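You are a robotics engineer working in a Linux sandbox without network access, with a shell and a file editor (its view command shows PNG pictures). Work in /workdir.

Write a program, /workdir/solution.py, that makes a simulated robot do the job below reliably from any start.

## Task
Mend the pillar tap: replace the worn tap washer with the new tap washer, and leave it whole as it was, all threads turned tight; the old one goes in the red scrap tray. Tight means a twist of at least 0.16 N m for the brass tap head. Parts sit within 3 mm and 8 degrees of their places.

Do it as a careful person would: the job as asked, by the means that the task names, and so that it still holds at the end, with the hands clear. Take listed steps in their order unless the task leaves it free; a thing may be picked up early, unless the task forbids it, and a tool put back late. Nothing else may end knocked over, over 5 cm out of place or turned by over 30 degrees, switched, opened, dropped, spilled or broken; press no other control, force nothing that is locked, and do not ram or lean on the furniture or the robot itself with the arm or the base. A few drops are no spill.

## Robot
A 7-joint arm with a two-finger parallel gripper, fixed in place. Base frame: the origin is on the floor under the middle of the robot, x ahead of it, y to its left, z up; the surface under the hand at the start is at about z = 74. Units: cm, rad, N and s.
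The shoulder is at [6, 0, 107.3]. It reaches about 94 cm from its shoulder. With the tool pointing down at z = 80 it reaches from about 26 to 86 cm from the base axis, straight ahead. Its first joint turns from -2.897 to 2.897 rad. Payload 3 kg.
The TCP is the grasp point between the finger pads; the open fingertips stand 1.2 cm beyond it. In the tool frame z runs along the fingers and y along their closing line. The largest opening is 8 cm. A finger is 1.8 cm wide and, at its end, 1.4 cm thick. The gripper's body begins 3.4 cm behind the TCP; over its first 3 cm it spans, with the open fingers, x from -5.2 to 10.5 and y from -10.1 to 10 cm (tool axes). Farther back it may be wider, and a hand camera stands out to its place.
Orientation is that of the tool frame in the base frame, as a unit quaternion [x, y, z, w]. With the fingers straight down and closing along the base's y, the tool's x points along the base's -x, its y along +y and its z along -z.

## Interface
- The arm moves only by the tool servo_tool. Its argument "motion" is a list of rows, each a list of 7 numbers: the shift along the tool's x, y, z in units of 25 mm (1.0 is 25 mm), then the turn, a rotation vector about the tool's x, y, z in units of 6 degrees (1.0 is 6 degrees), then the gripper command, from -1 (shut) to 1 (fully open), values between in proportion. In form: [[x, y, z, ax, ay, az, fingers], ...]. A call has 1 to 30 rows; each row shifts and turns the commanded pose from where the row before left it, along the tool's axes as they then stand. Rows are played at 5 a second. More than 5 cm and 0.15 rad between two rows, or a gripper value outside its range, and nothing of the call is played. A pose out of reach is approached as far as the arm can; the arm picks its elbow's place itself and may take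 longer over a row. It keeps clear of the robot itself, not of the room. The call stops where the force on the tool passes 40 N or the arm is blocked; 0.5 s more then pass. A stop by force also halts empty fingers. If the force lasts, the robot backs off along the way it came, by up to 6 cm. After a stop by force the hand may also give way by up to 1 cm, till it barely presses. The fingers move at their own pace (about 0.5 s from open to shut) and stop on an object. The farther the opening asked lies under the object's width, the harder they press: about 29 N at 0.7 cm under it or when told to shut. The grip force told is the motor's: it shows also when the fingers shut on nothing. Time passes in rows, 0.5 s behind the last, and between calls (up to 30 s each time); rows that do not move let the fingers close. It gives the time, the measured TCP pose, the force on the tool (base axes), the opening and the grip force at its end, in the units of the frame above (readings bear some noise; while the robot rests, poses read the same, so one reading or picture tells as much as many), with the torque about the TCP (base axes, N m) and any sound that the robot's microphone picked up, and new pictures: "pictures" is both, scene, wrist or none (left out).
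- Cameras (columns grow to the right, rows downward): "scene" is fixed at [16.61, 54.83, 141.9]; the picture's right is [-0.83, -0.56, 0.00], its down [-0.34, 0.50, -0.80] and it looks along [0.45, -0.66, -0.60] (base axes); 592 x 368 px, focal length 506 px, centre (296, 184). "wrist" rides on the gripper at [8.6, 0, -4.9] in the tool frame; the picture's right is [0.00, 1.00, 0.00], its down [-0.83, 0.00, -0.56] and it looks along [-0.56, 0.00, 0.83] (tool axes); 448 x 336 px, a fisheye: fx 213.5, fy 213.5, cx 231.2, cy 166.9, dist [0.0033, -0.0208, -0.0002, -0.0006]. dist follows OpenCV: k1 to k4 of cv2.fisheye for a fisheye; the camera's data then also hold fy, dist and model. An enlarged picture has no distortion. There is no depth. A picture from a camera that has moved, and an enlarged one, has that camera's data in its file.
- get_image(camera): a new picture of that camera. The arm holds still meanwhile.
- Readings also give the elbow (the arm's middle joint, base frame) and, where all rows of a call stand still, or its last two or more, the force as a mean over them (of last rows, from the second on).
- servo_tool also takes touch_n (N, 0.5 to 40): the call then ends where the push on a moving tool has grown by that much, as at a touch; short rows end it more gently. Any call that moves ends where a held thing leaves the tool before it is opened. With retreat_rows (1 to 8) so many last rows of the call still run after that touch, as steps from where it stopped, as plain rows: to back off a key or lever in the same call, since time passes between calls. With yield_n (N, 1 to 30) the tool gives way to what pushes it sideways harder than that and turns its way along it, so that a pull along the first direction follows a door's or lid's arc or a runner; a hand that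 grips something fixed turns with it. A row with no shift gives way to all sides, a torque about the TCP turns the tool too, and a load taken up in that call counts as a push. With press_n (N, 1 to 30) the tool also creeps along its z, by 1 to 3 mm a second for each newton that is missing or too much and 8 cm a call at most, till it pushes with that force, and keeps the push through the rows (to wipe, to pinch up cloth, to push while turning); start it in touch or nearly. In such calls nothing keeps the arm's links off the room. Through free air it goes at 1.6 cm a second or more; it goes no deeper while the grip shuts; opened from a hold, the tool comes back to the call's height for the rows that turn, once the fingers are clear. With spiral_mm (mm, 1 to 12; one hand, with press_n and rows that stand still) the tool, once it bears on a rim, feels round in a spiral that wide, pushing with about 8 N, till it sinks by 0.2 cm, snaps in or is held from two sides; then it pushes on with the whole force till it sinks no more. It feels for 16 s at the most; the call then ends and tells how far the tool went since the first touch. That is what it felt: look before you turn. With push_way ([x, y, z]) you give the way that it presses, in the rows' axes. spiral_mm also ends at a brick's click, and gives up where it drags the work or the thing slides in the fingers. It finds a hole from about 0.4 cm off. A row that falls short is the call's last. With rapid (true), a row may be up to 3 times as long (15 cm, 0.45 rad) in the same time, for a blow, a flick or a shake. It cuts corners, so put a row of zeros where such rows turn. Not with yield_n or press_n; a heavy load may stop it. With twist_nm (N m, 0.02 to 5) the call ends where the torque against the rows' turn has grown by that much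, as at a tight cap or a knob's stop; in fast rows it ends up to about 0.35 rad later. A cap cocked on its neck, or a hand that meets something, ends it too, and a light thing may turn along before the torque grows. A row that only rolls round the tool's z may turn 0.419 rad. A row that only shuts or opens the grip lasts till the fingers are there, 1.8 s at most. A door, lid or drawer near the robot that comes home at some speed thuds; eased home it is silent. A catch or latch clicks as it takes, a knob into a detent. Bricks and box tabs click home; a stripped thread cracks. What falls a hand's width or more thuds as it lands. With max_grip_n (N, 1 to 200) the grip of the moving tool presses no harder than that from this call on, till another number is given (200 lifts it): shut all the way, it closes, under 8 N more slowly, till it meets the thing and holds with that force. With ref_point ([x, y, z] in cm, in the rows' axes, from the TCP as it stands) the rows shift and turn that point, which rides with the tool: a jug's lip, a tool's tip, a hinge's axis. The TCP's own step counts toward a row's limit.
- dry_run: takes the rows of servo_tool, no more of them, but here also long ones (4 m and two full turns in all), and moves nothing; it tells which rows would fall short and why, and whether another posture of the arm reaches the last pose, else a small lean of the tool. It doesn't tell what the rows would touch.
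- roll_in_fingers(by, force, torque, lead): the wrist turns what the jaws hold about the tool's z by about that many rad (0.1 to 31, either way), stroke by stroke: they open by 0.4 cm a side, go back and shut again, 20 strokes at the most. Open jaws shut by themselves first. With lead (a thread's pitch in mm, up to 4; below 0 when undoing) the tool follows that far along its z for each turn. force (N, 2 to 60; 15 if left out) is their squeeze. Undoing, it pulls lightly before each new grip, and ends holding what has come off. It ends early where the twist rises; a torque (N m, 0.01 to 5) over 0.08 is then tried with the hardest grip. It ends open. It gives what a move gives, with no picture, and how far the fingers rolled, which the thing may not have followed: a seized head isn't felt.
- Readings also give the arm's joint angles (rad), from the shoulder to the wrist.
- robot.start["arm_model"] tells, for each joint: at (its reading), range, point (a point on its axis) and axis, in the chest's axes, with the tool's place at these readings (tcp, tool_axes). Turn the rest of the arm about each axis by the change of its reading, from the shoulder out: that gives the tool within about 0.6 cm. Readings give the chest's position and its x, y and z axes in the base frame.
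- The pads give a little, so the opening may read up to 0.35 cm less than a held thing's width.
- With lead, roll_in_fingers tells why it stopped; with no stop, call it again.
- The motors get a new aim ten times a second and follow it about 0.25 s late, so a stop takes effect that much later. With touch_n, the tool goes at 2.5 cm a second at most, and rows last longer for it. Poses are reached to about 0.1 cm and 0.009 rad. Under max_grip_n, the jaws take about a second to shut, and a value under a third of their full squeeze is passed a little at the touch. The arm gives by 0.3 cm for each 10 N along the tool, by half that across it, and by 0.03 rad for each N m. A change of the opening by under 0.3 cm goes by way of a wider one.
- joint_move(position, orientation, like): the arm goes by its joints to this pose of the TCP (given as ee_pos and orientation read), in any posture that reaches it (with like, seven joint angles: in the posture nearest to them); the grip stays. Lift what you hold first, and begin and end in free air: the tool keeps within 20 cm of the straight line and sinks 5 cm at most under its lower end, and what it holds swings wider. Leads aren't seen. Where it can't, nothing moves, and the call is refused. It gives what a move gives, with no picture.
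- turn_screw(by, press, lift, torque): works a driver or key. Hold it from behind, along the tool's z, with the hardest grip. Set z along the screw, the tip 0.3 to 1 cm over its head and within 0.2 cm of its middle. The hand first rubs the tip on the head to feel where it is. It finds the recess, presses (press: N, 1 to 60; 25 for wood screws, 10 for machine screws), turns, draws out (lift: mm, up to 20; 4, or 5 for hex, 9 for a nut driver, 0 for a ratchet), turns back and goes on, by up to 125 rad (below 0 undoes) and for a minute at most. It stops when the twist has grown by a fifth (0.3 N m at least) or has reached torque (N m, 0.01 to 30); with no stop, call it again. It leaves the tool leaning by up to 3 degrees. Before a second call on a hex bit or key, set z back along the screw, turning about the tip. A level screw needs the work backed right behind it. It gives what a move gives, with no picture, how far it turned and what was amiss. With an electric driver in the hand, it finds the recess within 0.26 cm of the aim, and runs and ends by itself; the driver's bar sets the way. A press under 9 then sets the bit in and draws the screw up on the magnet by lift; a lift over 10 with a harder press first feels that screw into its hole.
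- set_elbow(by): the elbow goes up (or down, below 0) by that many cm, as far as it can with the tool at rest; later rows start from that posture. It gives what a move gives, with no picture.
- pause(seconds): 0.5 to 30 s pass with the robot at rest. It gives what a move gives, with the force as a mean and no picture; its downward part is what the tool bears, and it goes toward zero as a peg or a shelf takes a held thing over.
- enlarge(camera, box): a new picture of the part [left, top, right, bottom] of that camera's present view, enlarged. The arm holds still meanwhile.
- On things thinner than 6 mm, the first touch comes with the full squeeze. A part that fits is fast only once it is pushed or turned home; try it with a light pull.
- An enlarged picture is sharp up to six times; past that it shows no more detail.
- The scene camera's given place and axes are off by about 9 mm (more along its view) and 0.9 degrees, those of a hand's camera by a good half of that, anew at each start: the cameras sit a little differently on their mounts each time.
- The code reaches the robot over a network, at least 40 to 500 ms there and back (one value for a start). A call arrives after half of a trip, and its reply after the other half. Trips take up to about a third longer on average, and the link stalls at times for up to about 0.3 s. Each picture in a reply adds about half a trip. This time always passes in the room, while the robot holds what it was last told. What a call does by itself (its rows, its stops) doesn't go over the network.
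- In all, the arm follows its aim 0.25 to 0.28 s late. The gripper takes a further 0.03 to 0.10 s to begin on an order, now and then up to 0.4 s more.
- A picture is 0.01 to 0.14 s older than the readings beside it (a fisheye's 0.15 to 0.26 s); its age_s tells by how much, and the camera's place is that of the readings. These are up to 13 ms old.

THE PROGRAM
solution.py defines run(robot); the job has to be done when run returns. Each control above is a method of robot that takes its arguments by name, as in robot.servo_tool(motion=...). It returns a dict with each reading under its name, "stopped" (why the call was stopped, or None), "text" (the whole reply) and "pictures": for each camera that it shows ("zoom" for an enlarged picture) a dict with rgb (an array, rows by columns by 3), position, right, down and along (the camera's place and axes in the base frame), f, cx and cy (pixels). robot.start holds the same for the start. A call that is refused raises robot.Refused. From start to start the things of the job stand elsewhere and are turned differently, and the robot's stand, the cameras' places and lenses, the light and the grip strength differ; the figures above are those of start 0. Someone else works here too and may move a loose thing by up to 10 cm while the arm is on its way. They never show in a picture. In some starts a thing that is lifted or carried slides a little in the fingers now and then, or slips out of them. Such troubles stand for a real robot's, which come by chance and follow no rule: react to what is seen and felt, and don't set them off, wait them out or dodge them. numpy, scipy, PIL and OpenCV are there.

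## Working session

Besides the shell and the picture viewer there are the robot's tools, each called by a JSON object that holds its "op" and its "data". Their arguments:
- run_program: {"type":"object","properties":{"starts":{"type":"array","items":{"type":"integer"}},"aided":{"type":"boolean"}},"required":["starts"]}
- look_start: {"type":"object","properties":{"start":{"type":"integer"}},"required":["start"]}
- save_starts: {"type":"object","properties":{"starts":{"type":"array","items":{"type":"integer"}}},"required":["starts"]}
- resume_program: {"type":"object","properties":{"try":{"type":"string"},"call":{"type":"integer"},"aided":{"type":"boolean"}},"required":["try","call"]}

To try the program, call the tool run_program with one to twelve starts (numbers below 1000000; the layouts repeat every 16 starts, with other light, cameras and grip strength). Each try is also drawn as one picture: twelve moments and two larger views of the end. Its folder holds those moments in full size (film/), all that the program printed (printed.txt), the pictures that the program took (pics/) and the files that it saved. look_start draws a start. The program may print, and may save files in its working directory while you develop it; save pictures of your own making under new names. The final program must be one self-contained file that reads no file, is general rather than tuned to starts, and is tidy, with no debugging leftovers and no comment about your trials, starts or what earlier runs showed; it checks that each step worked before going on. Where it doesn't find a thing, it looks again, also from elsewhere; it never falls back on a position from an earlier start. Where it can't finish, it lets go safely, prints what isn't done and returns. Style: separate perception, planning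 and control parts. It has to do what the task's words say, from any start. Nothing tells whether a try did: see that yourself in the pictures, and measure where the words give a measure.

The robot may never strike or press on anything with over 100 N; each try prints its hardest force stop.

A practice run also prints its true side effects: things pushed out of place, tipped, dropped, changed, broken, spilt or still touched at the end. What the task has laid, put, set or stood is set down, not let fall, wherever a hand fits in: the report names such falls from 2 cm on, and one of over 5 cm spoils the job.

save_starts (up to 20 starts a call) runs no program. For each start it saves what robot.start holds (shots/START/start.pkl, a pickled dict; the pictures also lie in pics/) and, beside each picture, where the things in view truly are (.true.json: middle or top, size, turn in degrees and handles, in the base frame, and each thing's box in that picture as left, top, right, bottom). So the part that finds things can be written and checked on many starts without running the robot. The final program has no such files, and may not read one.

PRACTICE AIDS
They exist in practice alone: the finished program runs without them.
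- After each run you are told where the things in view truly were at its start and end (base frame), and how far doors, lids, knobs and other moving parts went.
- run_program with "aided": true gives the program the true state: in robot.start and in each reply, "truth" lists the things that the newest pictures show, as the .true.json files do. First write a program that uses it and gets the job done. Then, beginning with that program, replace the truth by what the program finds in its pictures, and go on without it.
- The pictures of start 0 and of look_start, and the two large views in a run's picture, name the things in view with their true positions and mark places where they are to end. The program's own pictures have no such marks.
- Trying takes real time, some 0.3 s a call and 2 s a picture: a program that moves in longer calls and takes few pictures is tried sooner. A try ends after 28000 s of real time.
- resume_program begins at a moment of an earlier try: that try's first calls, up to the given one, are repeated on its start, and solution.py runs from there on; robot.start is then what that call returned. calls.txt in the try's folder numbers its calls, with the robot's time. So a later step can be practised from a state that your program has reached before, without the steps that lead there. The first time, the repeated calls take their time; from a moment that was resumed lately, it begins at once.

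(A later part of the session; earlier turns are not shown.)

```bash
cd /workdir && cat dev/src/1_geometry.py dev/src/4_control.py
```

```text
"""Mends the pillar tap.

Handle off, head out, worn washer into the scrap tray, new washer in, head screwed
tight, handle on. The file has five parts: geometry, perception, planning, control
and the job. Units are cm, rad, N and N m; places are in the base frame.
"""
import itertools
from dataclasses import dataclass

import cv2
import numpy as np
from scipy.optimize import least_squares
from scipy.spatial.transform import Rotation

# ======================================================================== geometry

DEG = np.pi / 180
UP = np.array([0.0, 0.0, 1.0])
FINGERS_DOWN = np.diag([-1.0, 1.0, -1.0])
WRIST_RANGE = (-105 * DEG, 195 * DEG)   # the tool's yaw, from the line of the arm


def rotation(vector):
    return Rotation.from_rotvec(vector).as_matrix()


def heading(angle):
    return np.array([np.cos(angle), np.sin(angle), 0.0])


def bearing(vector):
    return np.arctan2(vector[1], vector[0])


def wrapped(angle, period=2 * np.pi):
    return (angle + period / 2) % period - period / 2


def at_height(point, z):
    return np.array([point[0], point[1], z])


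def gap(a, b):
    """Level distance between points."""
    return np.linalg.norm((np.asarray(a) - b)[..., :2], axis=-1)


def ring(radius, z=0.0, corners=24):
    angles = np.arange(corners) * 2 * np.pi / corners
    return np.c_[radius * np.cos(angles), radius * np.sin(angles), np.full(corners, z)]


def lathe(*profile, corners=24):
    """The corners of a convex solid turned round z, from (radius, height) pairs."""
    return np.vstack([ring(radius, z, corners) for radius, z in profile])


def lattice(*ranges):
    return np.stack(np.meshgrid(*ranges, indexing="ij"), -1).reshape(-1, len(ranges))


class Pose:
    """A frame: its position, and its axes as columns."""

    def __init__(self, position, axes=np.eye(3)):
        self.position = np.array(position, float)
        self.axes = np.array(axes, float)

    def __matmul__(self, other):
        return Pose(self.place(other.position), self.axes @ other.axes)

    def place(self, points):
        return np.asarray(points) @ self.axes.T + self.position

    def local(self, points):
        return (np.asarray(points) - self.position) @ self.axes

    def inverse(self):
        return Pose(-self.position @ self.axes, self.axes.T)

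    def shifted(self, by):
        return Pose(self.position + by, self.axes)

    def lifted_to(self, z):
        return Pose(at_height(self.position, z), self.axes)

    def turned(self, vector, about=None):
        about = self.position if about is None else about
        turn = rotation(vector)
        return Pose(about + turn @ (self.position - about), turn @ self.axes)

    @property
    def z(self):
        return self.position[2]

    @property
    def yaw(self):
        return bearing(self.axes[:, 0])

    @property
    def tilt(self):
        return np.arccos(np.clip(self.axes[2, 2], -1, 1))


def standing(position, yaw=0.0):
    return Pose(position, rotation(yaw * UP))


def tool_pose(position, yaw, pitch=0.0, roll=0.0):
    """Fingers down, the camera looking along yaw; a positive pitch raises the camera."""
    return Pose(position, Rotation.from_euler("ZYX", [yaw, pitch, roll]).as_matrix() @ FINGERS_DOWN)


def tool_angles(pose):
    """Yaw, pitch and roll of a tool pose, the yaw counted the way the wrist turns."""
    yaw, pitch, roll = Rotation.from_matrix(pose.axes @ FINGERS_DOWN).as_euler("ZYX")
    middle = bearing(pose.position) + np.mean(WRIST_RANGE)
    return np.array([middle + wrapped(yaw - middle), pitch, roll])


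def between(start, goal, pace, turn):
    """Tool poses from start (left out) to goal, at most pace and turn apart."""
    first, last = tool_angles(start), tool_angles(goal)
    shift = goal.position - start.position
    count = int(max(1, np.ceil(np.linalg.norm(shift) / pace), np.ceil(np.linalg.norm(last - first) / turn)))
    return [tool_pose(start.position + share * shift, *(first + share * (last - first)))
            for share in np.arange(1, count + 1) / count]


def alike(one, other):
    """Whether two poses are nearly the same."""
    probes = 3 * np.eye(3)
    return np.abs(one.place(probes) - other.place(probes)).max() < 0.25


def solid(box):
    """The corners of a box that is given by its low and its high corner."""
    return lattice(*np.transpose(box))


@dataclass(frozen=True, eq=False)
class Rod:
    """A round piece of a part that the pads can pinch from any side."""
    points: np.ndarray   # places for the pads on its axis
    width: float


@dataclass(frozen=True, eq=False)
class Part:
    """A part of the tap. Its frame is at its foot, with z up its axis and y across its proper grip."""
    name: str
    pieces: tuple        # convex pieces, by their corners
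    looks: dict          # colour: the pieces that show in it
    height: float
    seat: float          # height of its foot over the table, in the whole tap
    grip_height: float
    grip_width: float
    squeeze: float
    rods: tuple
    symmetry: float      # the turn after which it is the same again
    fallen: tuple        # the tilts at which it can lie, the usual one first
    steady: float        # let go at less than this tilt, it comes to stand upright
    balance: float       # height of its centre of mass
    sole: tuple = ()     # pieces of another colour, which hide the rest from below
    upended: dict = None  # its looks when upside down, if they differ

    @property
    def points(self):
        return np.vstack(self.pieces)

    @property
    def skin(self):
        """Its corners, and points between them."""
        return np.vstack([piece + share * (np.roll(piece, len(piece) // 2, axis=0) - piece)
                          for piece in self.pieces for share in (0, 0.15, 0.3, 0.5)])

    @property
    def middle(self):
        return 0.5 * self.height * UP

    @property
    def size(self):
        return np.linalg.norm(self.points - self.middle, axis=1).max()

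    def showing(self, colour, pose):
        return (self.upended if self.upended and pose.tilt > np.pi / 2 else self.looks)[colour]

    def heights(self, pose):
        return pose.place(self.points)[:, 2]


def washer(name, colour):
    rubber = lathe((1.11, 0), (1.11, 0.3))
    metal = (lathe((1.155, 0.3), (1.155, 0.6)), lathe((0.41, 0.6), (0.41, 3.28), (0.29, 3.4)))
    return Part(name, (rubber, *metal), {colour: metal}, height=3.4, seat=7.2,
                grip_height=3.3, grip_width=0.8, squeeze=20, rods=(Rod(np.outer([2.0, 2.4, 2.8], UP), 0.8),),
                symmetry=15 * DEG, fallen=(105 * DEG,), steady=32 * DEG, balance=1.0, sole=(rubber,))


def tap_head():
    pieces = (lathe((1.2, 0), (1.2, 0.7)), lathe((1.89, 0.7), (1.89, 1.1)),
              lathe((1.74, 1.1), (1.74, 2.72), corners=6), lathe((1.09, 2.72), (1.09, 4.03), (0.81, 4.35)),
              lathe((0.42, 4.35), (0.42, 6.08), (0.3, 6.2)))
    return Part("tap head", pieces, {"brass": pieces}, height=6.2, seat=8.0,
                grip_height=3.15, grip_width=2.98, squeeze=60, rods=(Rod(np.outer([3.75, 4.05, 4.35, 4.65], UP), 2.15),),
                symmetry=60 * DEG, fallen=(103 * DEG, 45 * DEG), steady=20 * DEG, balance=2.2)


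def cross_handle():
    def cross(hub, radius, level, reach):
        arm = lathe((radius - 0.11, -reach), (radius, 0.12 - reach), (radius, reach - 0.12), (radius - 0.11, reach),
                    corners=12)[:, [2, 0, 1]]
        return (lathe(*hub), *(standing(level * UP, yaw * DEG).place(arm) for yaw in (45, 135)))

    # Whichever half of the chrome faces down mirrors the table, so less of it shows than there is.
    crown, cap = [(0.97, 1.69), (0.76, 1.9)], (lathe((CAP_RADIUS, 1.85), (CAP_RADIUS, 1.92)),)
    looks = {"chrome": cross([(0.97, 0.9), *crown], 0.35, 1.33, 2.72), "blue": cap}
    upended = {"chrome": cross([(0.85, 0), (0.97, 0.15), (0.97, 0.6)], 0.35, 0.87, 2.72), "blue": cap}
    arms = tuple(Rod(np.outer([2.1, 2.45, 2.8], heading(yaw * DEG)) + 1.1 * UP, 0.9) for yaw in (45, 135, 225, 315))
    return Part("handle", cross([(0.97, 0), *crown], 0.45, 1.1, 2.8), looks, height=1.9, seat=13.2,
                grip_height=1.6, grip_width=2.98, squeeze=60, rods=arms,
                symmetry=90 * DEG, fallen=(180 * DEG,), steady=80 * DEG, balance=1.0, upended=upended)


CAP_RADIUS = 0.68
WORN = washer("worn washer", "verdigris")
NEW = washer("new washer", "brass")
HEAD = tap_head()
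HANDLE = cross_handle()

TABLE_GUESS = 74.0                       # only until the tap has been measured
CAP_TOP = HANDLE.seat + HANDLE.height    # heights over the table
RIM_TOP = 8.9
BOARD_TOP = 1.8
TRAY_FLOOR = 0.4
BOARD_ALONG, BOARD_ACROSS = (-5.5, 9.5), 4.5   # the tap's board, from its axis, along the spout
TAP_BODY = (lathe((2.4, BOARD_TOP), (2.4, 2.3), (1.5, 3.0)), lathe((1.5, 3.0), (2.1, 4.5), (2.1, RIM_TOP)),
            lattice([2.0, 5.0, 9.3], [-0.9, 0.9], [6.0, 9.7]))
TRAY_SIZE = np.array([10.0, 8.0, 1.8])
THREAD_PITCH = 0.18

# The hand's body, rear block, camera and wrist, as boxes in the tool's frame.
HAND = np.array([[[-3.2, -10.2, -11.0], [3.2, 10.2, -3.4]], [[-5.2, -3.0, -11.0], [-3.2, 3.0, -4.4]],
                 [[3.2, -2.3, -11.0], [8.6, 2.3, -4.3]], [[8.6, -2.3, -11.0], [10.7, 2.3, -5.8]],
                 [[-5.5, -5.5, -16.0], [5.5, 5.5, -11.0]], [[-8.0, -8.0, -28.0], [8.0, 8.0, -16.0]]])


def finger_boxes(widest, narrowest=None):
    """The fingers at one opening, or the room that they sweep between two."""
    inner, outer = (widest if narrowest is None else narrowest) / 2, widest / 2
    boxes = np.array([[[-0.9, inner, -1.2], [0.9, outer + 1.4, 1.2]], [[-1.1, inner, -3.4], [1.1, outer + 2.6, -1.2]]])
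    return np.vstack([boxes, np.sort(boxes * [1, -1, 1], axis=1)])


# ========================================================================= control

class Mishap(Exception):
    """Something went wrong that another try may put right."""


class Arm:
    """Moves the hand by rows of servo_tool, and keeps track of the pose that it was told."""

    def __init__(self, robot):
        self.robot = robot
        self.reading = robot.start
        self.aim = self.pose
        self.fingers = 1.0
        self.holding = 0.0       # the width of what is held

    @property
    def pose(self):
        return Pose(self.reading["ee_pos"], Rotation.from_quat(self.reading["orientation"]).as_matrix())

    @property
    def width(self):
        return self.reading["width"]

    def rows(self, poses):
        rows = []
        for before, after in zip([self.aim] + poses, poses):
            step = before.inverse() @ after
            turn = Rotation.from_matrix(step.axes).as_rotvec()
            rows.append(np.r_[step.position / 2.5, turn / (6 * DEG), self.fingers].tolist())
        return rows

    def play(self, poses, **options):
        """One call. Returns why it was stopped, if it was."""
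        self.reading = self.robot.servo_tool(motion=self.rows(poses), **options)
        stop = self.reading["stopped"] or ""
        self.aim = self.pose if stop or "press_n" in options else poses[-1]
        self.check_hold()
        return stop

    def rest(self, seconds=0.5):
        self.reading = self.robot.pause(seconds=seconds)
        self.check_hold()

    def check_hold(self):
        if not self.holding:
            return
        if self.width < 0.3 or "left the tool" in (self.reading["stopped"] or ""):
            self.holding = 0.0
            raise Mishap("the part slipped out of the fingers")
        if abs(self.width - self.holding) > 0.25:
            self.holding = self.width
            raise Mishap("the part slid in the fingers")

    def move(self, goal, pace=4.0, turn=0.13, **guards):
        """Goes to a pose. Returns False where one of the guards (touch_n, twist_nm) ended the move."""
        poses = between(self.aim, goal, pace, turn)
        while poses:
            stop = self.play(poses[:30], **guards)
            if stop and guards and "left the tool" not in stop:
                return False
            if stop and "left the tool" not in stop:
                raise Mishap(f"the arm was held up ({stop})")
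            poses = between(self.aim, goal, pace, turn) if stop else poses[30:]
        return True

    def reaches(self, route):
        poses = [pose for start, goal in zip([self.aim] + route, route) for pose in between(start, goal, 30, 1.0)]
        return "short" not in self.robot.dry_run(motion=self.rows(poses))["text"]

    def comes_down_to(self, tool):
        return self.reaches([tool.shifted(8 * UP), tool])

    def settle(self, goal):
        """Creeps to a pose in free air, and takes up what the joints' friction leaves over."""
        self.move(goal, pace=0.5)
        for _ in range(3):
            miss = goal.position - self.pose.position
            twist = Rotation.from_matrix(goal.axes @ self.pose.axes.T).as_rotvec()
            if np.linalg.norm(miss) < 0.07 and np.linalg.norm(twist) < 0.012:
                break
            self.aim = goal.shifted(-0.6 * miss).turned(-0.6 * twist)
            self.move(goal)

    def press(self, force, seconds=5, **options):
        """Pushes along the fingers, giving way to the side."""
        self.play([self.aim] * int(5 * seconds), press_n=force, **(options or {"yield_n": 1}))

    def open(self, width):
        self.fingers = float(np.clip(width / 4 - 1, -1, 1))
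        self.holding = 0.0
        self.play([self.aim])

    def close(self, squeeze):
        self.fingers = -1.0
        self.play([self.aim] * 3, max_grip_n=squeeze)
        self.holding = self.width if self.width > 0.3 else 0.0


class Eyes:
    """Takes pictures and hands them out as views."""

    def __init__(self, robot, arm):
        self.robot, self.arm = robot, arm
        self.lens = robot.start["pictures"]["wrist"]
        self.on_tool = arm.pose.inverse() @ told_pose(self.lens)
        self.hues = {name: table_hue(picture["rgb"]) for name, picture in robot.start["pictures"].items()}
        self.mounts = {name: Pose([0, 0, 0]) for name in self.hues}

    def view(self, picture, camera):
        view = View(picture, self.hues[camera], self.mounts[camera])
        if camera == "wrist":
            view.mark_hand(self.arm.pose, self.arm.width)
        return view

    def overview(self, camera="wrist"):
        return self.view(self.robot.get_image(camera=camera)["pictures"][camera], camera)

    def close_up(self, point, radius):
        self.arm.rest()
        camera = Camera(self.lens, self.arm.pose @ self.on_tool @ self.mounts["wrist"])
        size = np.array(np.shape(self.lens["rgb"])[1::-1]) - 1
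        half = np.clip(radius * camera.scale(point), 37, size[1] / 2 - 1)
        middle = np.clip(camera.project(point), half, size - half)
        box = np.r_[middle - half, middle + half].round().astype(int).tolist()
        return self.view(self.robot.enlarge(camera="wrist", box=box)["pictures"]["zoom"], "wrist")
```

```bash
cd /workdir && cat dev/src/2_perception.py
```

```text
# ====================================================================== perception

# Colours are told by log(red / green) and log(blue / green), taken from those of the
# table, which removes the brightness and the camera's colour cast.
COLOURS = {
    "table": lambda r, b: np.hypot(r, b) < 0.045,
    "brass": lambda r, b: (b < -0.2) & (r > 0.05) & (r < -1.1 * b),
    "verdigris": lambda r, b: (r < -0.1) & (b < 0.04) | (r < 0.1) & (abs(b + 0.12) < 0.06),
    "wood": lambda r, b: (r > 0.2) & (r < 0.46) & (b > -0.17) & (b < 0.05),
    "red": lambda r, b: (r > 0.48) & (b > -0.2),
    "blue": lambda r, b: (b - r > 0.33) & (b > 0.2),
    "chrome": lambda r, b: (r + b > 0.09) & (r < 0.2) & (b > 0),
}


def hues(rgb):
    logs = np.log(cv2.GaussianBlur(np.asarray(rgb, np.float32), (0, 0), 0.8) + 3)
    return logs[..., [0, 2]] - logs[..., [1]]


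def table_hue(rgb):
    """The greenest of the hues that cover much of a picture."""
    hue = hues(rgb)[np.asarray(rgb)[..., 1] > 35]
    counts, edges, _ = np.histogram2d(*hue.T, bins=50, range=[[-0.6, 0.4]] * 2)
    counts = cv2.boxFilter(counts, -1, (3, 3), normalize=False)
    peaks = (counts == cv2.dilate(counts, np.ones((5, 5)))) & (counts >= min(counts.max(), 0.04 * len(hue)))
    peak = min((edges[index] + 0.01 for index in np.argwhere(peaks)), key=sum)
    return np.median(hue[np.linalg.norm(hue - peak, axis=1) < 0.04], axis=0)


class Camera:
    """A lens at a pose; the frame's axes are the picture's right, its down and the view."""

    def __init__(self, picture, pose):
        self.pose = pose
        self.focal = picture["f"]
        self.centre = np.array([picture["cx"], picture["cy"]])
        self.fisheye = picture.get("dist")

    def bent(self, angle):
        return angle * (1 + sum(k * angle ** (2 * i + 2) for i, k in enumerate(self.fisheye)))

    def project(self, points):
        local = self.pose.local(points)
        if self.fisheye is None:
            return self.centre + self.focal * local[..., :2] / np.maximum(local[..., 2:], 1e-3)
        off = np.maximum(np.linalg.norm(local[..., :2], axis=-1, keepdims=True), 1e-9)
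        angle = np.minimum(np.arctan2(off, local[..., 2:]), 1.5)
        return self.centre + self.focal * self.bent(angle) * local[..., :2] / off

    def rays(self, pixels):
        flat = (np.asarray(pixels, float) - self.centre) / self.focal
        off = np.maximum(np.linalg.norm(flat, axis=-1, keepdims=True), 1e-9)
        if self.fisheye is None:
            angle = np.arctan(off)
        else:
            angles = np.linspace(0, 1.5, 300)
            angle = np.interp(off, self.bent(angles), angles)
        return np.concatenate([flat / off * np.sin(angle), np.cos(angle)], -1) @ self.pose.axes.T

    def on_level(self, pixels, z):
        rays = self.rays(pixels)
        return self.pose.position + rays * (z - self.pose.z) / np.minimum(rays[..., 2:], -0.02)

    def scale(self, point):
        """Pixels for each cm at a point."""
        return self.focal / np.linalg.norm(point - self.pose.position, axis=-1)


def told_pose(picture):
    return Pose(picture["position"], np.array([picture["right"], picture["down"], picture["along"]]).T)


class View(Camera):
    """A picture with its camera."""

    def __init__(self, picture, table, mount):
        self.told = told_pose(picture)
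        super().__init__(picture, self.told @ mount)
        self.hue = hues(picture["rgb"]) - table
        self.lit = np.asarray(picture["rgb"]).max(axis=2) > 22
        self.glare = np.asarray(picture["rgb"])[..., :2].min(axis=2) > 205
        self.hand = np.zeros_like(self.lit)

    def mark_hand(self, tool, opening):
        palm = [lattice([-3.2, 3.2], [side, side + 2], [-3.4, -6.0]) for side in range(-10, 10, 2)]
        self.hand = self.draw([*palm, *map(solid, finger_boxes(opening))], tool)

    def heeded(self, blind):
        """The pixels that show neither the hand nor these pieces."""
        return ~grown(self.hand | self.draw(blind, Pose([0, 0, 0])), 2)

    def remount(self, mount):
        self.pose = self.told @ mount

    def mask(self, colour):
        red, blue = np.moveaxis(self.hue, -1, 0)
        mask = COLOURS[colour](red, blue) & self.lit
        return mask | self.glare & (blue < -0.07) if colour == "brass" else mask     # glare bleaches brass

    def marked(self, mask, points, outside=False):
        """For each point, whether a mask of this picture is set there."""
        column, row = np.round(self.project(points)).astype(int).T
        height, width = mask.shape
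        inside = (column >= 0) & (column < width) & (row >= 0) & (row < height)
        return np.where(inside, mask[row.clip(0, height - 1), column.clip(0, width - 1)], outside)

    def shows(self, colour, points):
        return self.marked(self.mask(colour), points)

    def blobs(self, colour, least=4):
        """Middle and area in pixels of each patch of a colour."""
        _, _, stats, middles = cv2.connectedComponentsWithStats(self.mask(colour).astype(np.uint8))
        return [(middle, area) for middle, area in zip(middles[1:], stats[1:, 4]) if area >= least]

    def hulls(self, pieces, pose):
        pixels = (self.project(pose.place(piece)) for piece in pieces)
        return [points[cv2.convexHull(points.astype(np.float32), returnPoints=False)[:, 0]] for points in pixels]

    def outside(self, pieces, pose, pixels):
        """How many pixels each of these lies outside the pieces' outline."""
        distances = [np.full(len(pixels), np.inf)]
        for hull in self.hulls(pieces, pose):
            sides = np.roll(hull, -1, axis=0) - hull
            normals = sides[:, ::-1] * [1, -1] / np.maximum(np.hypot(*sides.T), 1e-9)[:, None]
            distances.append((pixels @ normals.T - (hull * normals).sum(1)).max(1))
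        return np.min(distances, axis=0)

    def draw(self, pieces, pose):
        canvas = np.zeros(self.lit.shape, np.uint8)
        for hull in self.hulls(pieces, pose):
            cv2.fillConvexPoly(canvas, np.round(16 * hull.clip(-1e4, 1e4)).astype(np.int32), 1, shift=4)
        return canvas > 0


def grown(mask, pixels):
    return cv2.distanceTransform((~mask).astype(np.uint8), cv2.DIST_L2, 3) <= pixels


def crossing(views, pixels):
    """The point nearest to one ray of each view, and the farthest that a ray passes it."""
    rays = [view.rays(pixel) for view, pixel in zip(views, pixels)]
    across = [np.eye(3) - np.outer(ray, ray) for ray in rays]
    point = np.linalg.lstsq(sum(across), sum(a @ v.pose.position for a, v in zip(across, views)), rcond=None)[0]
    return point, max(np.linalg.norm(a @ (point - v.pose.position)) for a, v in zip(across, views))


# ---- the tap

def guess_tap(views):
    """Places for the blue cap, the likeliest first: brass over a board that lies on the table."""
    guesses = []
    for view in views:
        for pixel, area in view.blobs("brass"):
            head = view.on_level(pixel, TABLE_GUESS + HEAD.seat + 2)
            foot = at_height(head, TABLE_GUESS)
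            score = (min(1.0, area / view.scale(head) ** 2 / 5)
                     * view.shows("wood", foot + ring(3.3, BOARD_TOP)).mean()
                     * view.shows("table", foot + ring(7.5)).mean())
            if score > 0.01 and 20 < gap(foot, 0) < 100:
                guesses.append((score, foot + CAP_TOP * UP))
    return [cap for _, cap in sorted(guesses, key=lambda guess: -guess[0])]


def find_cap(views):
    """The blue cap, where two views agree on it and show the brass head under it."""
    found = []
    for pair in itertools.combinations(views, 2):
        for blobs in itertools.product(*(view.blobs("blue", 8) for view in pair)):
            cap, miss = crossing(pair, [pixel for pixel, _ in blobs])
            head = cap + ring(1.2, HEAD.seat + 1.5 - CAP_TOP)
            if miss < 1.5 and all(0.4 < area / view.scale(cap) ** 2 < 2.4 and view.shows("brass", head).mean() > 0.25
                                  for view, (_, area) in zip(pair, blobs)):
                found.append(cap)
    if not found:
        return None
    return max(found, key=lambda cap: sum(np.linalg.norm(cap - other) < 2 for other in found))


def cap_pixel(view, cap):
    """Where a close view shows the middle of the cap, or None if it doesn't show all of it."""
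    contours, _ = cv2.findContours(view.mask("blue").astype(np.uint8), cv2.RETR_EXTERNAL, cv2.CHAIN_APPROX_NONE)
    for contour in sorted(contours, key=len, reverse=True):
        if len(contour) < 40:
            break
        rim = view.on_level(contour[:, 0], cap[2])[:, :2]
        middle = np.linalg.lstsq(np.c_[2 * rim, np.ones(len(rim))], (rim ** 2).sum(1), rcond=None)[0][:2]
        radii = np.linalg.norm(rim - middle, axis=1)
        if abs(radii.mean() - CAP_RADIUS) < 0.15 and radii.std() < 0.035:
            return view.project(at_height(middle, cap[2]))
    return None


def calibrate(sightings, cap):
    """The hand camera's mount, the cap's place and the misfit in cm, from (view, cap pixel) pairs."""
    def mount(x):
        return Pose(x[:3], rotation(x[3:6]))

    def misses(x):
        seen = [(view.told @ mount(x)).local(x[6:]) for view, _ in sightings]
        return np.concatenate([point[:2] - point[2] * (pixel - view.centre) / view.focal
                               for point, (view, pixel) in zip(seen, sightings)])

    best = least_squares(lambda x: np.r_[misses(x) / 0.02, x[:3] / 0.6, x[3:6] / 0.01],
                         np.r_[np.zeros(6), cap], x_scale=[1, 1, 1, 0.05, 0.05, 0.05, 1, 1, 1]).x
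    return mount(best), best[6:], np.abs(misses(best)).max()


def find_spout(views, foot):
    """The way that the spout points, which is the way that the board reaches from the tap."""
    board = lattice(np.arange(BOARD_ALONG[0] + 0.3, BOARD_ALONG[1], 0.6),
                    np.arange(0.3 - BOARD_ACROSS, BOARD_ACROSS, 0.6), [BOARD_TOP])
    angles = np.arange(0, 360, 2) * DEG
    points = np.vstack([standing(foot, angle).place(board) for angle in angles])
    votes = sum(view.shows("wood", points).astype(int) - view.shows("table", points) for view in views)
    return angles[votes.reshape(len(angles), -1).sum(1).argmax()]


def find_tray(view, table):
    """The scrap tray's pose on the table, or None if the view doesn't show all of it."""
    contours, _ = cv2.findContours(view.mask("red").astype(np.uint8), cv2.RETR_EXTERNAL, cv2.CHAIN_APPROX_NONE)
    for contour in sorted(contours, key=len, reverse=True)[:4]:
        rim = view.on_level(contour[:, 0], table + 0.8 * TRAY_SIZE[2])[:, :2]
        middle, sides, angle = cv2.minAreaRect(rim.astype(np.float32))
        if np.abs(sorted(sides, reverse=True) - TRAY_SIZE[:2]).max() < 1.3:
            return standing(at_height(middle, table), (angle + 90 * (sides[0] < sides[1])) * DEG)
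    return None


def bare_table(views, points):
    """For each point on the table, whether any view shows it bare."""
    return np.any([view.shows("table", points) for view in views], axis=0)


# ---- the parts

FAIR_MATCH, GOOD_MATCH = 0.68, 0.8
FREE = np.array([0.6, 0.6, 0.6, 0.2, 0.2, 0.3])
COARSE, FINE = (0.4, 0.1, 0.03), (0.08, 0.03)    # the misses, in cm, past which an edge point counts less


class Outlines:
    """What some views show of a part near a place, to which its pose is fitted."""

    def __init__(self, part, views, near, reach, colours=None, blind=()):
        self.part = part
        self.masks, self.edges = [], []
        for view in views:
            heeded = view.heeded(blind)
            sight = np.zeros(view.lit.shape, np.uint8)
            cv2.circle(sight, view.project(near).round().astype(int).tolist(), int(reach * view.scale(near)), 1, -1)
            inner = (sight > 0) & ~grown(~heeded, 2)
            inner[:2] = inner[-2:] = inner[:, :2] = inner[:, -2:] = False
            for colour in colours or part.looks:
                mask = cv2.morphologyEx(view.mask(colour).astype(np.uint8), cv2.MORPH_CLOSE, np.ones((5, 5)))
                mask = cv2.morphologyEx(mask, cv2.MORPH_OPEN, np.ones((3, 3)))
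                contours, _ = cv2.findContours(mask, cv2.RETR_LIST, cv2.CHAIN_APPROX_NONE)
                edge = np.vstack([np.zeros((0, 2), int)] + [c[:, 0] for c in contours if len(c) > 30])
                edge = edge[inner[edge[:, 1], edge[:, 0]]]
                self.masks.append((view, colour, (mask > 0) & heeded, heeded))
                if len(edge):
                    self.edges.append((view, colour, edge[::1 + len(edge) // 200].astype(float)))

    def screens(self, view, pose):
        return self.part.sole if pose.local(view.pose.position)[2] < 0 else ()

    def draw(self, view, colour, pose):
        return view.draw(self.part.showing(colour, pose), pose) & ~view.draw(self.screens(view, pose), pose)

    def misses(self, pose):
        """How far each edge point lies outside the part's outline, in cm."""
        return np.concatenate([np.zeros(0)] + [
            np.maximum(view.outside(self.part.showing(colour, pose), pose, edge),
                       -view.outside(self.screens(view, pose), pose, edge)) / view.scale(pose.position) for view, colour, edge in self.edges])

    def fit(self, seed, leeway, frame=np.eye(3), softness=COARSE):
        """The best pose near seed; leeway is the doubt about its shift and turn along the frame's axes."""
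        middle = seed.place(self.part.middle)

        def pose(x):
            return seed.turned(frame @ (x * leeway)[3:], middle).shifted(frame @ (x * leeway)[:3])

        x = np.zeros(6)
        for soft in softness:
            def costs(x):
                misses = self.misses(pose(x))
                return np.r_[np.sign(misses) * np.sqrt(np.log1p((misses / soft) ** 2)), x]
            x = least_squares(costs, x, max_nfev=15, xtol=1e-3, ftol=1e-3).x
        return pose(x)

    def scan(self, seed):
        """Slides the part level from a seed to where it covers its colours best; the score and that pose."""
        steps = np.arange(-55, 56) * 0.125
        shifts = lattice(steps, steps, [0]).reshape(len(steps), len(steps), 3)
        scores = np.where(gap(shifts, 0) < 3.0, 0.0, -np.inf)
        for view, colour, mask, heeded in self.masks:
            if colour != "blue":
                pixels = view.project(seed.place(self.part.middle) + shifts).astype(np.float32)
                seen, drawn = (cv2.remap(image.astype(np.float32), pixels, None, cv2.INTER_NEAREST)
                               for image in ((mask - 0.5) * heeded, self.draw(view, colour, seed)))
                pattern = 2 * drawn - grown(drawn > 0, 3)
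                scores += cv2.filter2D(seen, -1, pattern / max(1, np.abs(pattern).sum()), borderType=cv2.BORDER_CONSTANT)
        return scores.max(), seed.shifted(shifts.reshape(-1, 3)[scores.argmax()])

    def match(self, pose):
        """How well the part at this pose overlaps its colours in the worst view, from 0 to 1."""
        overlaps = []
        for view, colour, mask, heeded in self.masks:
            eye = pose.local(view.pose.position)
            capped = "blue" in self.part.looks and eye[2] > 0.3 * np.linalg.norm(eye)
            drawn = self.draw(view, colour, pose) & heeded
            near = mask & grown(drawn, 0.5 * view.scale(pose.position))
            if colour == "blue" and not capped:
                overlaps.append(1 - (drawn & mask).sum() / max(1, drawn.sum()))
            elif colour != "blue" and capped:      # the cap vouches for it, whatever grey lies behind
                overlaps.append(np.sqrt((drawn & mask).sum() / max(1, drawn.sum())))
            else:
                overlaps.append((drawn & mask).sum() / max(1, (drawn | near).sum()))
        return min(overlaps)


def likely_places(part, view, z, allowed, blind):
    """Allowed places on a level where the part's colour gathers, the likeliest first."""
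    mask = view.mask(next(iter(part.looks))) & view.heeded(blind)
    mask = cv2.morphologyEx(mask.astype(np.uint8), cv2.MORPH_OPEN, np.ones((2, 2)))
    places = view.on_level(np.argwhere(mask)[:, ::-1], z)
    places = places[allowed(places)]
    found = []
    while len(places) and len(found) < 8:
        some = places[::1 + len(places) // 300]
        areas = (gap(some[:, None], places) < part.size) @ view.scale(places) ** -2.0
        if areas.max() < 1.5:
            break
        found.append(places[gap(places, some[areas.argmax()]) < part.size + 1].mean(0))
        places = places[gap(places, found[-1]) > part.size + 1]
    return found


def small_things(view, z, blind):
    """Places on a level at which something no larger than a part stands out from the table."""
    mask = ~view.mask("table") & view.lit & view.heeded(blind)
    mask = cv2.morphologyEx(mask.astype(np.uint8), cv2.MORPH_OPEN, np.ones((3, 3)))
    _, _, stats, middles = cv2.connectedComponentsWithStats(mask)
    places = view.on_level(middles[1:], z)
    scales = view.scale(places)
    return places[(stats[1:, 4] > 1.8 * scales ** 2) & (stats[1:, 2:4].max(1) < 8.5 * scales)]


def resting_poses(part, place):
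    """The part over a place, upright and fallen, in all its turns."""
    for tilt in (0, *part.fallen):
        for yaw in np.arange(0, (part.symmetry if abs(np.sin(tilt)) < 0.1 else 2 * np.pi) - 0.01, 15 * DEG):
            axes = rotation(yaw * UP) @ rotation([0, tilt, 0])
            pose = Pose(place - axes @ part.middle, axes)
            yield pose.shifted((place[2] - part.heights(pose).min()) * UP)


def track_pose(part, views, expected, blind):
    """The part's pose near the one that is expected, or None."""
    outlines = Outlines(part, views, expected.place(part.middle), part.size + 0.7, blind=blind)
    leeway = FREE * [1, 1, 1, 0.03, 0.03, 1] if part.sole else FREE    # a stem's tip tells little of a tilt
    pose = max((outlines.fit(expected, leeway, softness=softness) for softness in (FINE, COARSE)), key=outlines.match)
    return pose if outlines.match(pose) > GOOD_MATCH else None


def search_pose(part, views, places, blind):
    """The pose of a part that rests near one of these places in any way, or None."""
    outlines = Outlines(part, views, places[0] + UP, part.size + 4, blind=blind)
    scans = [outlines.scan(seed) for place in places for seed in resting_poses(part, place)]
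    best, pose = FAIR_MATCH, None
    for _, seed in sorted(scans, key=lambda scan: -scan[0])[:4]:
        outlines = Outlines(part, views, seed.place(part.middle), part.size + 0.7, blind=blind)
        for softness in (FINE, COARSE):
            fitted = outlines.fit(seed, FREE, softness=softness)
            best, pose = max((best, pose), (outlines.match(fitted), fitted), key=lambda pair: pair[0])
    return pose


def handle_on_tap(views, cap):
    """The pose of the handle under a cap whose place is known."""
    foot = cap - HANDLE.height * UP
    outlines = Outlines(HANDLE, views, foot + HANDLE.middle, HANDLE.size + 0.5, ["chrome"])
    return min((standing(foot, yaw) for yaw in np.arange(0, HANDLE.symmetry, DEG)),
               key=lambda pose: np.log1p((outlines.misses(pose) / 0.05) ** 2).sum())


def estimate_grip(part, view, tool, grip):
    """The pose of a held part in the tool's frame. It can only slide and swing between the pads."""
    expected = tool @ grip
    colour = list(part.looks)[-1]
    outlines = Outlines(part, [view], expected.place(part.middle), part.size + 2, [colour])
    sliding, swinging = np.array([[0.002, 0.002, 0.5, 1e-4, 1e-4, 1e-4], [0.05, 0.01, 0.5, 1e-3, 0.2, 1e-3]])
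    slid = max((outlines.fit(expected.shifted(-drop * UP), sliding, softness=FINE) for drop in np.arange(-1.2, 2.6, 0.6)),
               key=outlines.match)
    if outlines.match(slid) < 0.85 and colour != "blue":      # the cap is too small to show a swing
        seeds = [slid.turned(swing * tool.axes[:, 1], tool.position) for swing in np.arange(-90, 91, 15) * DEG]
        swung = max((outlines.fit(seed, swinging, tool.axes) for seed in seeds), key=outlines.match)
        if outlines.match(swung) > max(GOOD_MATCH, outlines.match(slid) + 0.08):
            return tool.inverse() @ swung
    return tool.inverse() @ slid if outlines.match(slid) > FAIR_MATCH else grip
```

```bash
cd /workdir && cat dev/src/3_planning.py
```

```text
# ======================================================================== planning

REACH = (33.0, 83.0)
LOOK_HEIGHT = 13.0       # of the tool over the table
HIGH = 32.0              # clear of the leaflets
PITCHES = np.array([-34, -25, -15, 0, 15, 30, 40, 50]) * DEG    # as far as the hand can lean at the table


def open_width(width):
    return min(8.0, width + 1.4)


def box_distance(boxes, points):
    if not len(points):
        return np.inf
    outside = np.maximum(np.maximum(boxes[:, :1] - points, points - boxes[:, 1:]), 0)
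    return np.sqrt((outside ** 2).sum(2).min())


def lowest_corner(boxes, tool):
    up = tool.axes[2]
    return tool.z + np.minimum(boxes[:, 0] * up, boxes[:, 1] * up).sum(1).min()


def within_reach(point, limit=REACH[1]):
    radius = gap(point, 0)
    return at_height(point * np.clip(radius, REACH[0], limit) / radius, point[2])


def wrist_allows(tool):
    way = bearing(tool.position)
    return WRIST_RANGE[0] <= tool_angles(tool)[0] - way <= WRIST_RANGE[1] and tool.axes[:, 2] @ heading(way) < 0.45


def survey_poses(point, table):
    """High poses from which the hand's camera sees the table round a point."""
    way = bearing(point)
    return [tool_pose(within_reach(at_height(point - back * heading(way), table + HIGH), 76), way + turn * DEG)
            for back, turn in ((16, 0), (3, -80), (3, 80))]


def calibration_poses(cap):
    """Poses that show the cap from near and far, from all sides and in all parts of the picture."""
    way = bearing(cap)
    stations = [(0, 0, 13, 80, 0, 0), (0, 0, 3, 160, 0, 0), (0, 0, 3, 80, 0, 0), (3, 5, 8, 40, 0, 0),
                (0, 0, 5, 0, 0, 20), (0, 0, 5, 0, -20, 0), (-3, 0, 7, 0, 18, 0), (0, 0, 5, -40, 0, -20),
                (0, 0, 3, -80, 0, 0), (0, 0, 2, 0, 0, 0)]
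    return [tool_pose(standing(cap, way + yaw * DEG).place([ahead, left, up]), way + yaw * DEG, pitch * DEG, roll * DEG)
            for ahead, left, up, yaw, pitch, roll in stations]


def screwed(pose, angle):
    """A pose on the tap's axis, carried along the thread; a positive angle undoes."""
    return pose.turned(angle * UP).shifted(THREAD_PITCH * angle / (2 * np.pi) * UP)


def nearest_turn(part, pose, yaw):
    """The same pose of an upright part, with the one of its like turns that is nearest to a yaw."""
    return pose @ standing([0, 0, 0], part.symmetry * np.round(wrapped(yaw - pose.yaw) / part.symmetry))


def tool_at(part, pose):
    """The tool at a part's proper grip, its yaw being the part's."""
    return pose @ tool_pose(part.grip_height * UP, 0)


def best_first(options):
    return [option for _, option in sorted(options, key=lambda pair: -pair[0])]


def best_pitch(part, grip):
    """How far from steady a held part can be put on a table (under 1: it stands), and the tool's pitch for that."""
    options = [(9.0, 0.0)]
    for pitch in np.arange(-50, 81, 2.5) * DEG:
        tool = tool_pose([0, 0, 0], 0, pitch)
        held = tool @ grip
        ground = part.heights(held).min()
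        if lowest_corner(HAND, tool) > ground + 0.5 and lowest_corner(finger_boxes(2.0), tool) > ground - 0.2:
            fault = held.tilt / part.steady if held.tilt < part.steady else 2 + abs(held.tilt - part.fallen[0])
            options.append((fault, pitch))
    return min(options)


@dataclass
class Grasp:
    tool: Pose
    opening: float
    width: float = None      # at which the fingers should stop; None where the part turns as they shut


def proper_grasp(part, pose):
    return Grasp(tool_at(part, pose), open_width(part.grip_width), part.grip_width)


class Bench:
    """What stands where on the table, and the room that this leaves the hand."""

    def __init__(self, tap, views):
        self.tap = tap                    # at the table under its axis, x along the spout
        self.table = tap.z
        self.tray = None
        self.parts = {part: standing(tap.position + part.seat * UP) for part in (WORN, HEAD, HANDLE)}
        for view in views:
            self.tray = find_tray(view, self.table) or self.tray
        self.spares = [at_height(place, self.table) for view in views
                       for place in likely_places(NEW, view, self.table + 1, self.near_tap, self.screens(NEW))
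                       if view.shows("table", place - UP + ring(3.0)).mean() > 0.6]
        if self.spares:
            self.parts[NEW] = standing(max(self.spares, key=lambda place: (gap(self.spares, place) < 2).sum()))
        self.map_clutter(views)

    def map_clutter(self, views):
        """Takes whatever else covers the table to rise steeply behind its near edge, as a leaflet does."""
        cells = np.array([self.tap.position + ring(radius, corners=240) for radius in np.arange(1.0, 55.0)])
        flat = cells.reshape(-1, 3)
        known = self.over_board(flat, 1.5) | self.over_tray(flat, 2.0)
        if NEW in self.parts:
            known |= gap(flat, self.parts[NEW].position) < 3
        self.covered = ~(bare_table(views, flat) | known).reshape(cells.shape[:2])
        depth = np.zeros(self.covered.shape)
        for index in range(1, len(depth)):
            depth[index] = (depth[index - 1] + 1) * self.covered[index]
        self.clutter = (cells + np.minimum(1.9 * depth - 1, 27)[..., None] * UP)[self.covered]

    def near_tap(self, points):
        return gap(points, self.tap.position) < 35

    def is_open(self, points):
        """For each point, whether no stranger stood there at first."""
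        rings, spokes = self.covered.shape
        offset = (points - self.tap.position).T
        radius = np.hypot(*offset[:2]).round().astype(int)
        spoke = np.round(bearing(offset) * spokes / (2 * np.pi)).astype(int) % spokes
        fringed = cv2.dilate(self.covered.astype(np.uint8), np.ones((3, 3))) > 0
        free = ~fringed[np.clip(radius - 1, 0, rings - 1), spoke] & (radius < rings)
        return np.any([free] + [gap(points, spare) < 2.5 for spare in self.spares], axis=0)

    def over_board(self, points, margin=0.0):
        along, across, _ = self.tap.local(points).T
        return (along > BOARD_ALONG[0] - margin) & (along < BOARD_ALONG[1] + margin) & (abs(across) < BOARD_ACROSS + margin)

    def over_tray(self, points, margin=0.0):
        if self.tray is None:
            return np.zeros(np.shape(points)[:-1], bool)
        return (np.abs(self.tray.local(points))[..., :2] < TRAY_SIZE[:2] / 2 + margin).all(-1)

    def in_tap(self, point):
        return gap(point, self.tap.position) < 3 and point[2] > self.table + 6.5

    def on_tap(self, part, pose):
        return self.in_tap(pose.place(part.middle))

    def grounds(self, part, point):
        """The places at or under a point on which a part may rest."""
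        if self.in_tap(point):
            return [self.tap.position + (part.seat + rise) * UP for rise in (0, 0.8, 1.7)]
        heights = [TRAY_FLOOR if self.over_tray(point) else 0] + [BOARD_TOP] * int(self.over_board(point, 2.0))
        return [at_height(point, self.table + height) for height in heights]

    def screens(self, part, point=None):
        """Convex pieces that may hide a part or be taken for it. In the tap, the wall mirrors the washers."""
        if point is not None and self.in_tap(point):
            return [self.tap.place(lathe((1.45, WORN.seat), (1.45, RIM_TOP)))] if part.sole else []
        others = [pose.place(piece) for other, pose in self.parts.items() if other is not part for piece in other.pieces]
        return [self.tap.place(piece) for piece in TAP_BODY] + others

    def suspects(self, part, view):
        """Places at which a view may show a part: by its colour, or else as a small thing on the open table."""
        screens = self.screens(part)
        places = likely_places(part, view, self.table + 1.2, self.is_open, screens)
        screens.append(self.tap.place(lattice(BOARD_ALONG, [-BOARD_ACROSS, BOARD_ACROSS], [0, BOARD_TOP])))
        if self.tray is not None:
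            screens.append(self.tray.place(lattice([-0.5, 0.5], [-0.5, 0.5], [0, 1]) * TRAY_SIZE))
        others = small_things(view, self.table + 1.0, screens)
        return places + list(others[self.is_open(others)])

    def obstacles(self, without=None):
        column = lathe(*[(2.1, z) for z in np.linspace(BOARD_TOP, RIM_TOP, 8)], corners=12)
        spout = lattice(np.arange(3.0, 9.5), [-0.9, 0, 0.9], [6.0, 7.5, 8.7])
        bend = lattice(np.arange(5.0, 9.5), [-0.6, 0.6], [9.7])
        board = lattice(np.arange(BOARD_ALONG[0], BOARD_ALONG[1] + 0.1), np.arange(-BOARD_ACROSS, BOARD_ACROSS + 0.1),
                        [BOARD_TOP])
        points = [self.clutter, self.tap.place(np.vstack([column, spout, bend, board]))]
        points += [pose.place(part.points) for part, pose in self.parts.items() if part is not without]
        if self.tray is not None:
            top = lattice(np.linspace(-0.5, 0.5, 21), np.linspace(-0.5, 0.5, 17), [0.5, 1.0])
            points.append(self.tray.place(top[np.abs(top[:, :2]).max(1) > 0.49] * TRAY_SIZE))
        return np.vstack(points)

    def room(self, tool, boxes, obstacles):
        """The least distance from some boxes that ride with the tool to the table and the obstacles."""
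        near = obstacles[gap(obstacles, tool.position) < 26]
        return min(box_distance(boxes, tool.local(near)), lowest_corner(boxes, tool) - self.table)

    def ease(self, tool, opening, obstacles):
        """How freely the hand comes down to a pose; None where it doesn't fit."""
        way_in = [tool.shifted(rise * UP) for rise in (0, 2, 5, 9)]
        if not wrist_allows(tool) or lowest_corner(HAND, tool) < self.table + 0.25:
            return None
        near = obstacles[gap(obstacles, tool.position) < 30]
        points = np.vstack([pose.local(near) for pose in way_in])
        body, fingers = box_distance(HAND, points), box_distance(finger_boxes(opening), points)
        if body < 0.3 or fingers < 0.1:
            return None
        yaw, pitch, _ = tool_angles(tool)
        turn = yaw - bearing(tool.position)     # a leaning hand is easiest across the line of the arm
        strain = 0.15 * abs(turn - 20 * DEG) + abs(pitch) * (0.5 + abs(turn - 90 * DEG))
        return min(body, 3.0) + 2 * min(fingers, 1.0) - strain

    def route(self, start, goal, opening, load=None):
        """Up, across and down, with the hand and its load (points in the tool's frame) clear of all."""
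        boxes = np.vstack([HAND, finger_boxes(opening)])
        if load is not None:
            boxes = np.vstack([boxes, [[load.min(0), load.max(0)]]])
        obstacles = self.obstacles()
        z = max(start.z, goal.z)
        while z < self.table + HIGH:
            across = between(start.lifted_to(z), goal.lifted_to(z), 2.0, 0.2)
            at_ends = min(self.room(end.lifted_to(z), boxes, obstacles) for end in (start, goal))
            if min(self.room(pose, boxes, obstacles) for pose in across) > np.clip(at_ends - 0.3, 0.5, 1.5):
                break
            z += 1.5
        return [start.lifted_to(z), goal.lifted_to(z), goal]

    def viewpoints(self, point):
        """Two poses with room for the hand that show a point from different sides, nothing in between."""
        obstacles = self.obstacles()
        screens = obstacles[(gap(obstacles, point) < 15) & (obstacles[:, 2] > point[2] + 1.5)]
        boxes = np.vstack([HAND, finger_boxes(8.0, 0.0)])
        options = []
        for turn in np.arange(-90, 181, 30) * DEG:
            yaw = bearing(point) + turn
            tool = tool_pose(within_reach(at_height(point - 2 * heading(yaw), max(self.table + LOOK_HEIGHT, point[2] + 4.5))), yaw)
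            while tool.z < self.table + HIGH and self.room(tool, boxes, obstacles) < 1.2:
                tool = tool.shifted(2 * UP)
            sight = point + np.linspace(0.1, 0.9, 12)[:, None] * (tool.place([8.6, 0, -4.9]) - point)
            view = np.linalg.norm(screens[:, None] - sight, axis=2).min(initial=3.5)
            options.append((view - 0.1 * tool.z - 0.2 * abs(turn - 20 * DEG), turn, tool))
        pairs = [pair for pair in itertools.combinations(options, 2) if 80 * DEG < pair[1][1] - pair[0][1] < 160 * DEG]
        return [tool for _, _, tool in max(pairs, key=lambda pair: pair[0][0] + pair[1][0])]

    def free_spots(self, near):
        """Places to put a part down, the best first: close by, in easy reach and well away from everything else."""
        obstacles = self.obstacles()
        spots = self.tap.position + lattice(np.arange(-36, 37, 2.0), np.arange(-36, 37, 2.0), [0])
        spots = spots[(gap(spots, 0) > REACH[0] + 4) & (gap(spots, 0) < REACH[1] - 5)]
        space = np.array([gap(obstacles, spot).min() for spot in spots])
        costs = gap(spots, near) + 5 * np.maximum(11 - space, 0) + 0.7 * np.maximum(abs(gap(spots, 0) - 55) - 8, 0)
        return spots[np.argsort(costs)][space[np.argsort(costs)] > 5]

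    def grasps(self, part, pose, goal=None):
        """The proper grips of an upright part, the best first. The wrist must also suit the part's goal."""
        obstacles = self.obstacles(part)
        options = []
        for spin in np.arange(0, 2 * np.pi - 0.01, part.symmetry):
            turn = standing([0, 0, 0], spin)
            grasp = proper_grasp(part, pose @ turn)
            ease = self.ease(grasp.tool, grasp.opening, obstacles) if pose.tilt < 15 * DEG else None
            if ease is not None and (goal is None or wrist_allows(tool_at(part, goal @ turn))):
                options.append((ease, grasp))
        return best_first(options)

    def over_ground(self, tool, skin):
        """The tool, raised till the fingertips clear what a part lies on."""
        ground = max(self.table, skin[:, 2].min())
        return tool.shifted(max(0, ground + 0.15 - lowest_corner(finger_boxes(0.0), tool)) * UP)

    def pinches(self, part, pose):
        """Other grips, for a part that has fallen or stands in a corner; first those that let it be stood up."""
        obstacles = self.obstacles(part)
        skin = pose.place(part.skin)
        options = []
        for rod in part.rods:
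            points = pose.place(rod.points)
            along = points[-1] - points[0]
            step = np.pi if gap(along, 0) > 0.3 * np.linalg.norm(along) else 30 * DEG
            opening = open_width(rod.width)
            boxes = np.vstack([HAND, finger_boxes(opening, rod.width + 0.4)])
            for point, turn, pitch in itertools.product(points, np.arange(0, 2 * np.pi - 0.01, step), PITCHES):
                tool = self.over_ground(tool_pose(point, bearing(along) + turn, pitch), skin)
                ease = self.ease(tool, opening, obstacles) if box_distance(boxes, tool.local(skin)) > 0.12 else None
                if ease is not None:
                    fault, _ = best_pitch(part, tool.inverse() @ pose)
                    score = ease - 5 * min(fault, 2) - 0.3 * gap(point, points[0])
                    options.append((score, Grasp(tool, opening, rod.width)))
        return best_first(options)

    def grabs(self, part, pose):
        """Grips round the middle of a part from any side, which only serve to get it out of a corner."""
        obstacles = self.obstacles(part)
        skin = pose.place(part.skin)
        options = []
        for yaw, pitch in itertools.product(np.arange(0, 360, 15) * DEG, PITCHES):
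            tool = self.over_ground(tool_pose(pose.place(part.balance * UP), yaw, pitch), skin)
            ahead, across, _ = standing(tool.position, yaw).local(skin).T
            passed = across[abs(ahead) < 1.3 + 3 * abs(np.sin(pitch))]
            tool = tool.shifted((passed.min() + passed.max()) / 2 * heading(yaw + np.pi / 2))
            opening = open_width(np.ptp(passed))
            ease = self.ease(tool, opening, obstacles) if box_distance(HAND, tool.local(skin)) > 0.3 else None
            if ease is not None:
                options.append((ease - 0.5 * opening, Grasp(tool, opening)))
        return best_first(options)

    def set_downs(self, part, grip, width, spot, pitch=None):
        """Tool poses that stand a held part on a spot, or put it there at a given pitch; the best first.

        A part that can't be stood from this grip is laid across the line of the arm, where the next grip can.
        """
        obstacles = self.obstacles()
        fault, pitch = best_pitch(part, grip) if pitch is None else (0, pitch)
        options = []
        for turn in (np.arange(-90, 181, 15) if fault < 1 else np.array([75, 90, 105])) * DEG:
            tool = tool_pose(spot, bearing(spot) + turn, pitch)
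            held = tool @ grip
            tool = tool.shifted(at_height(spot - held.place(part.middle), spot[2] - part.heights(held).min()))
            ease = self.ease(tool, open_width(width), obstacles)
            if ease is not None:
                options.append((ease, tool))
        return best_first(options)
```

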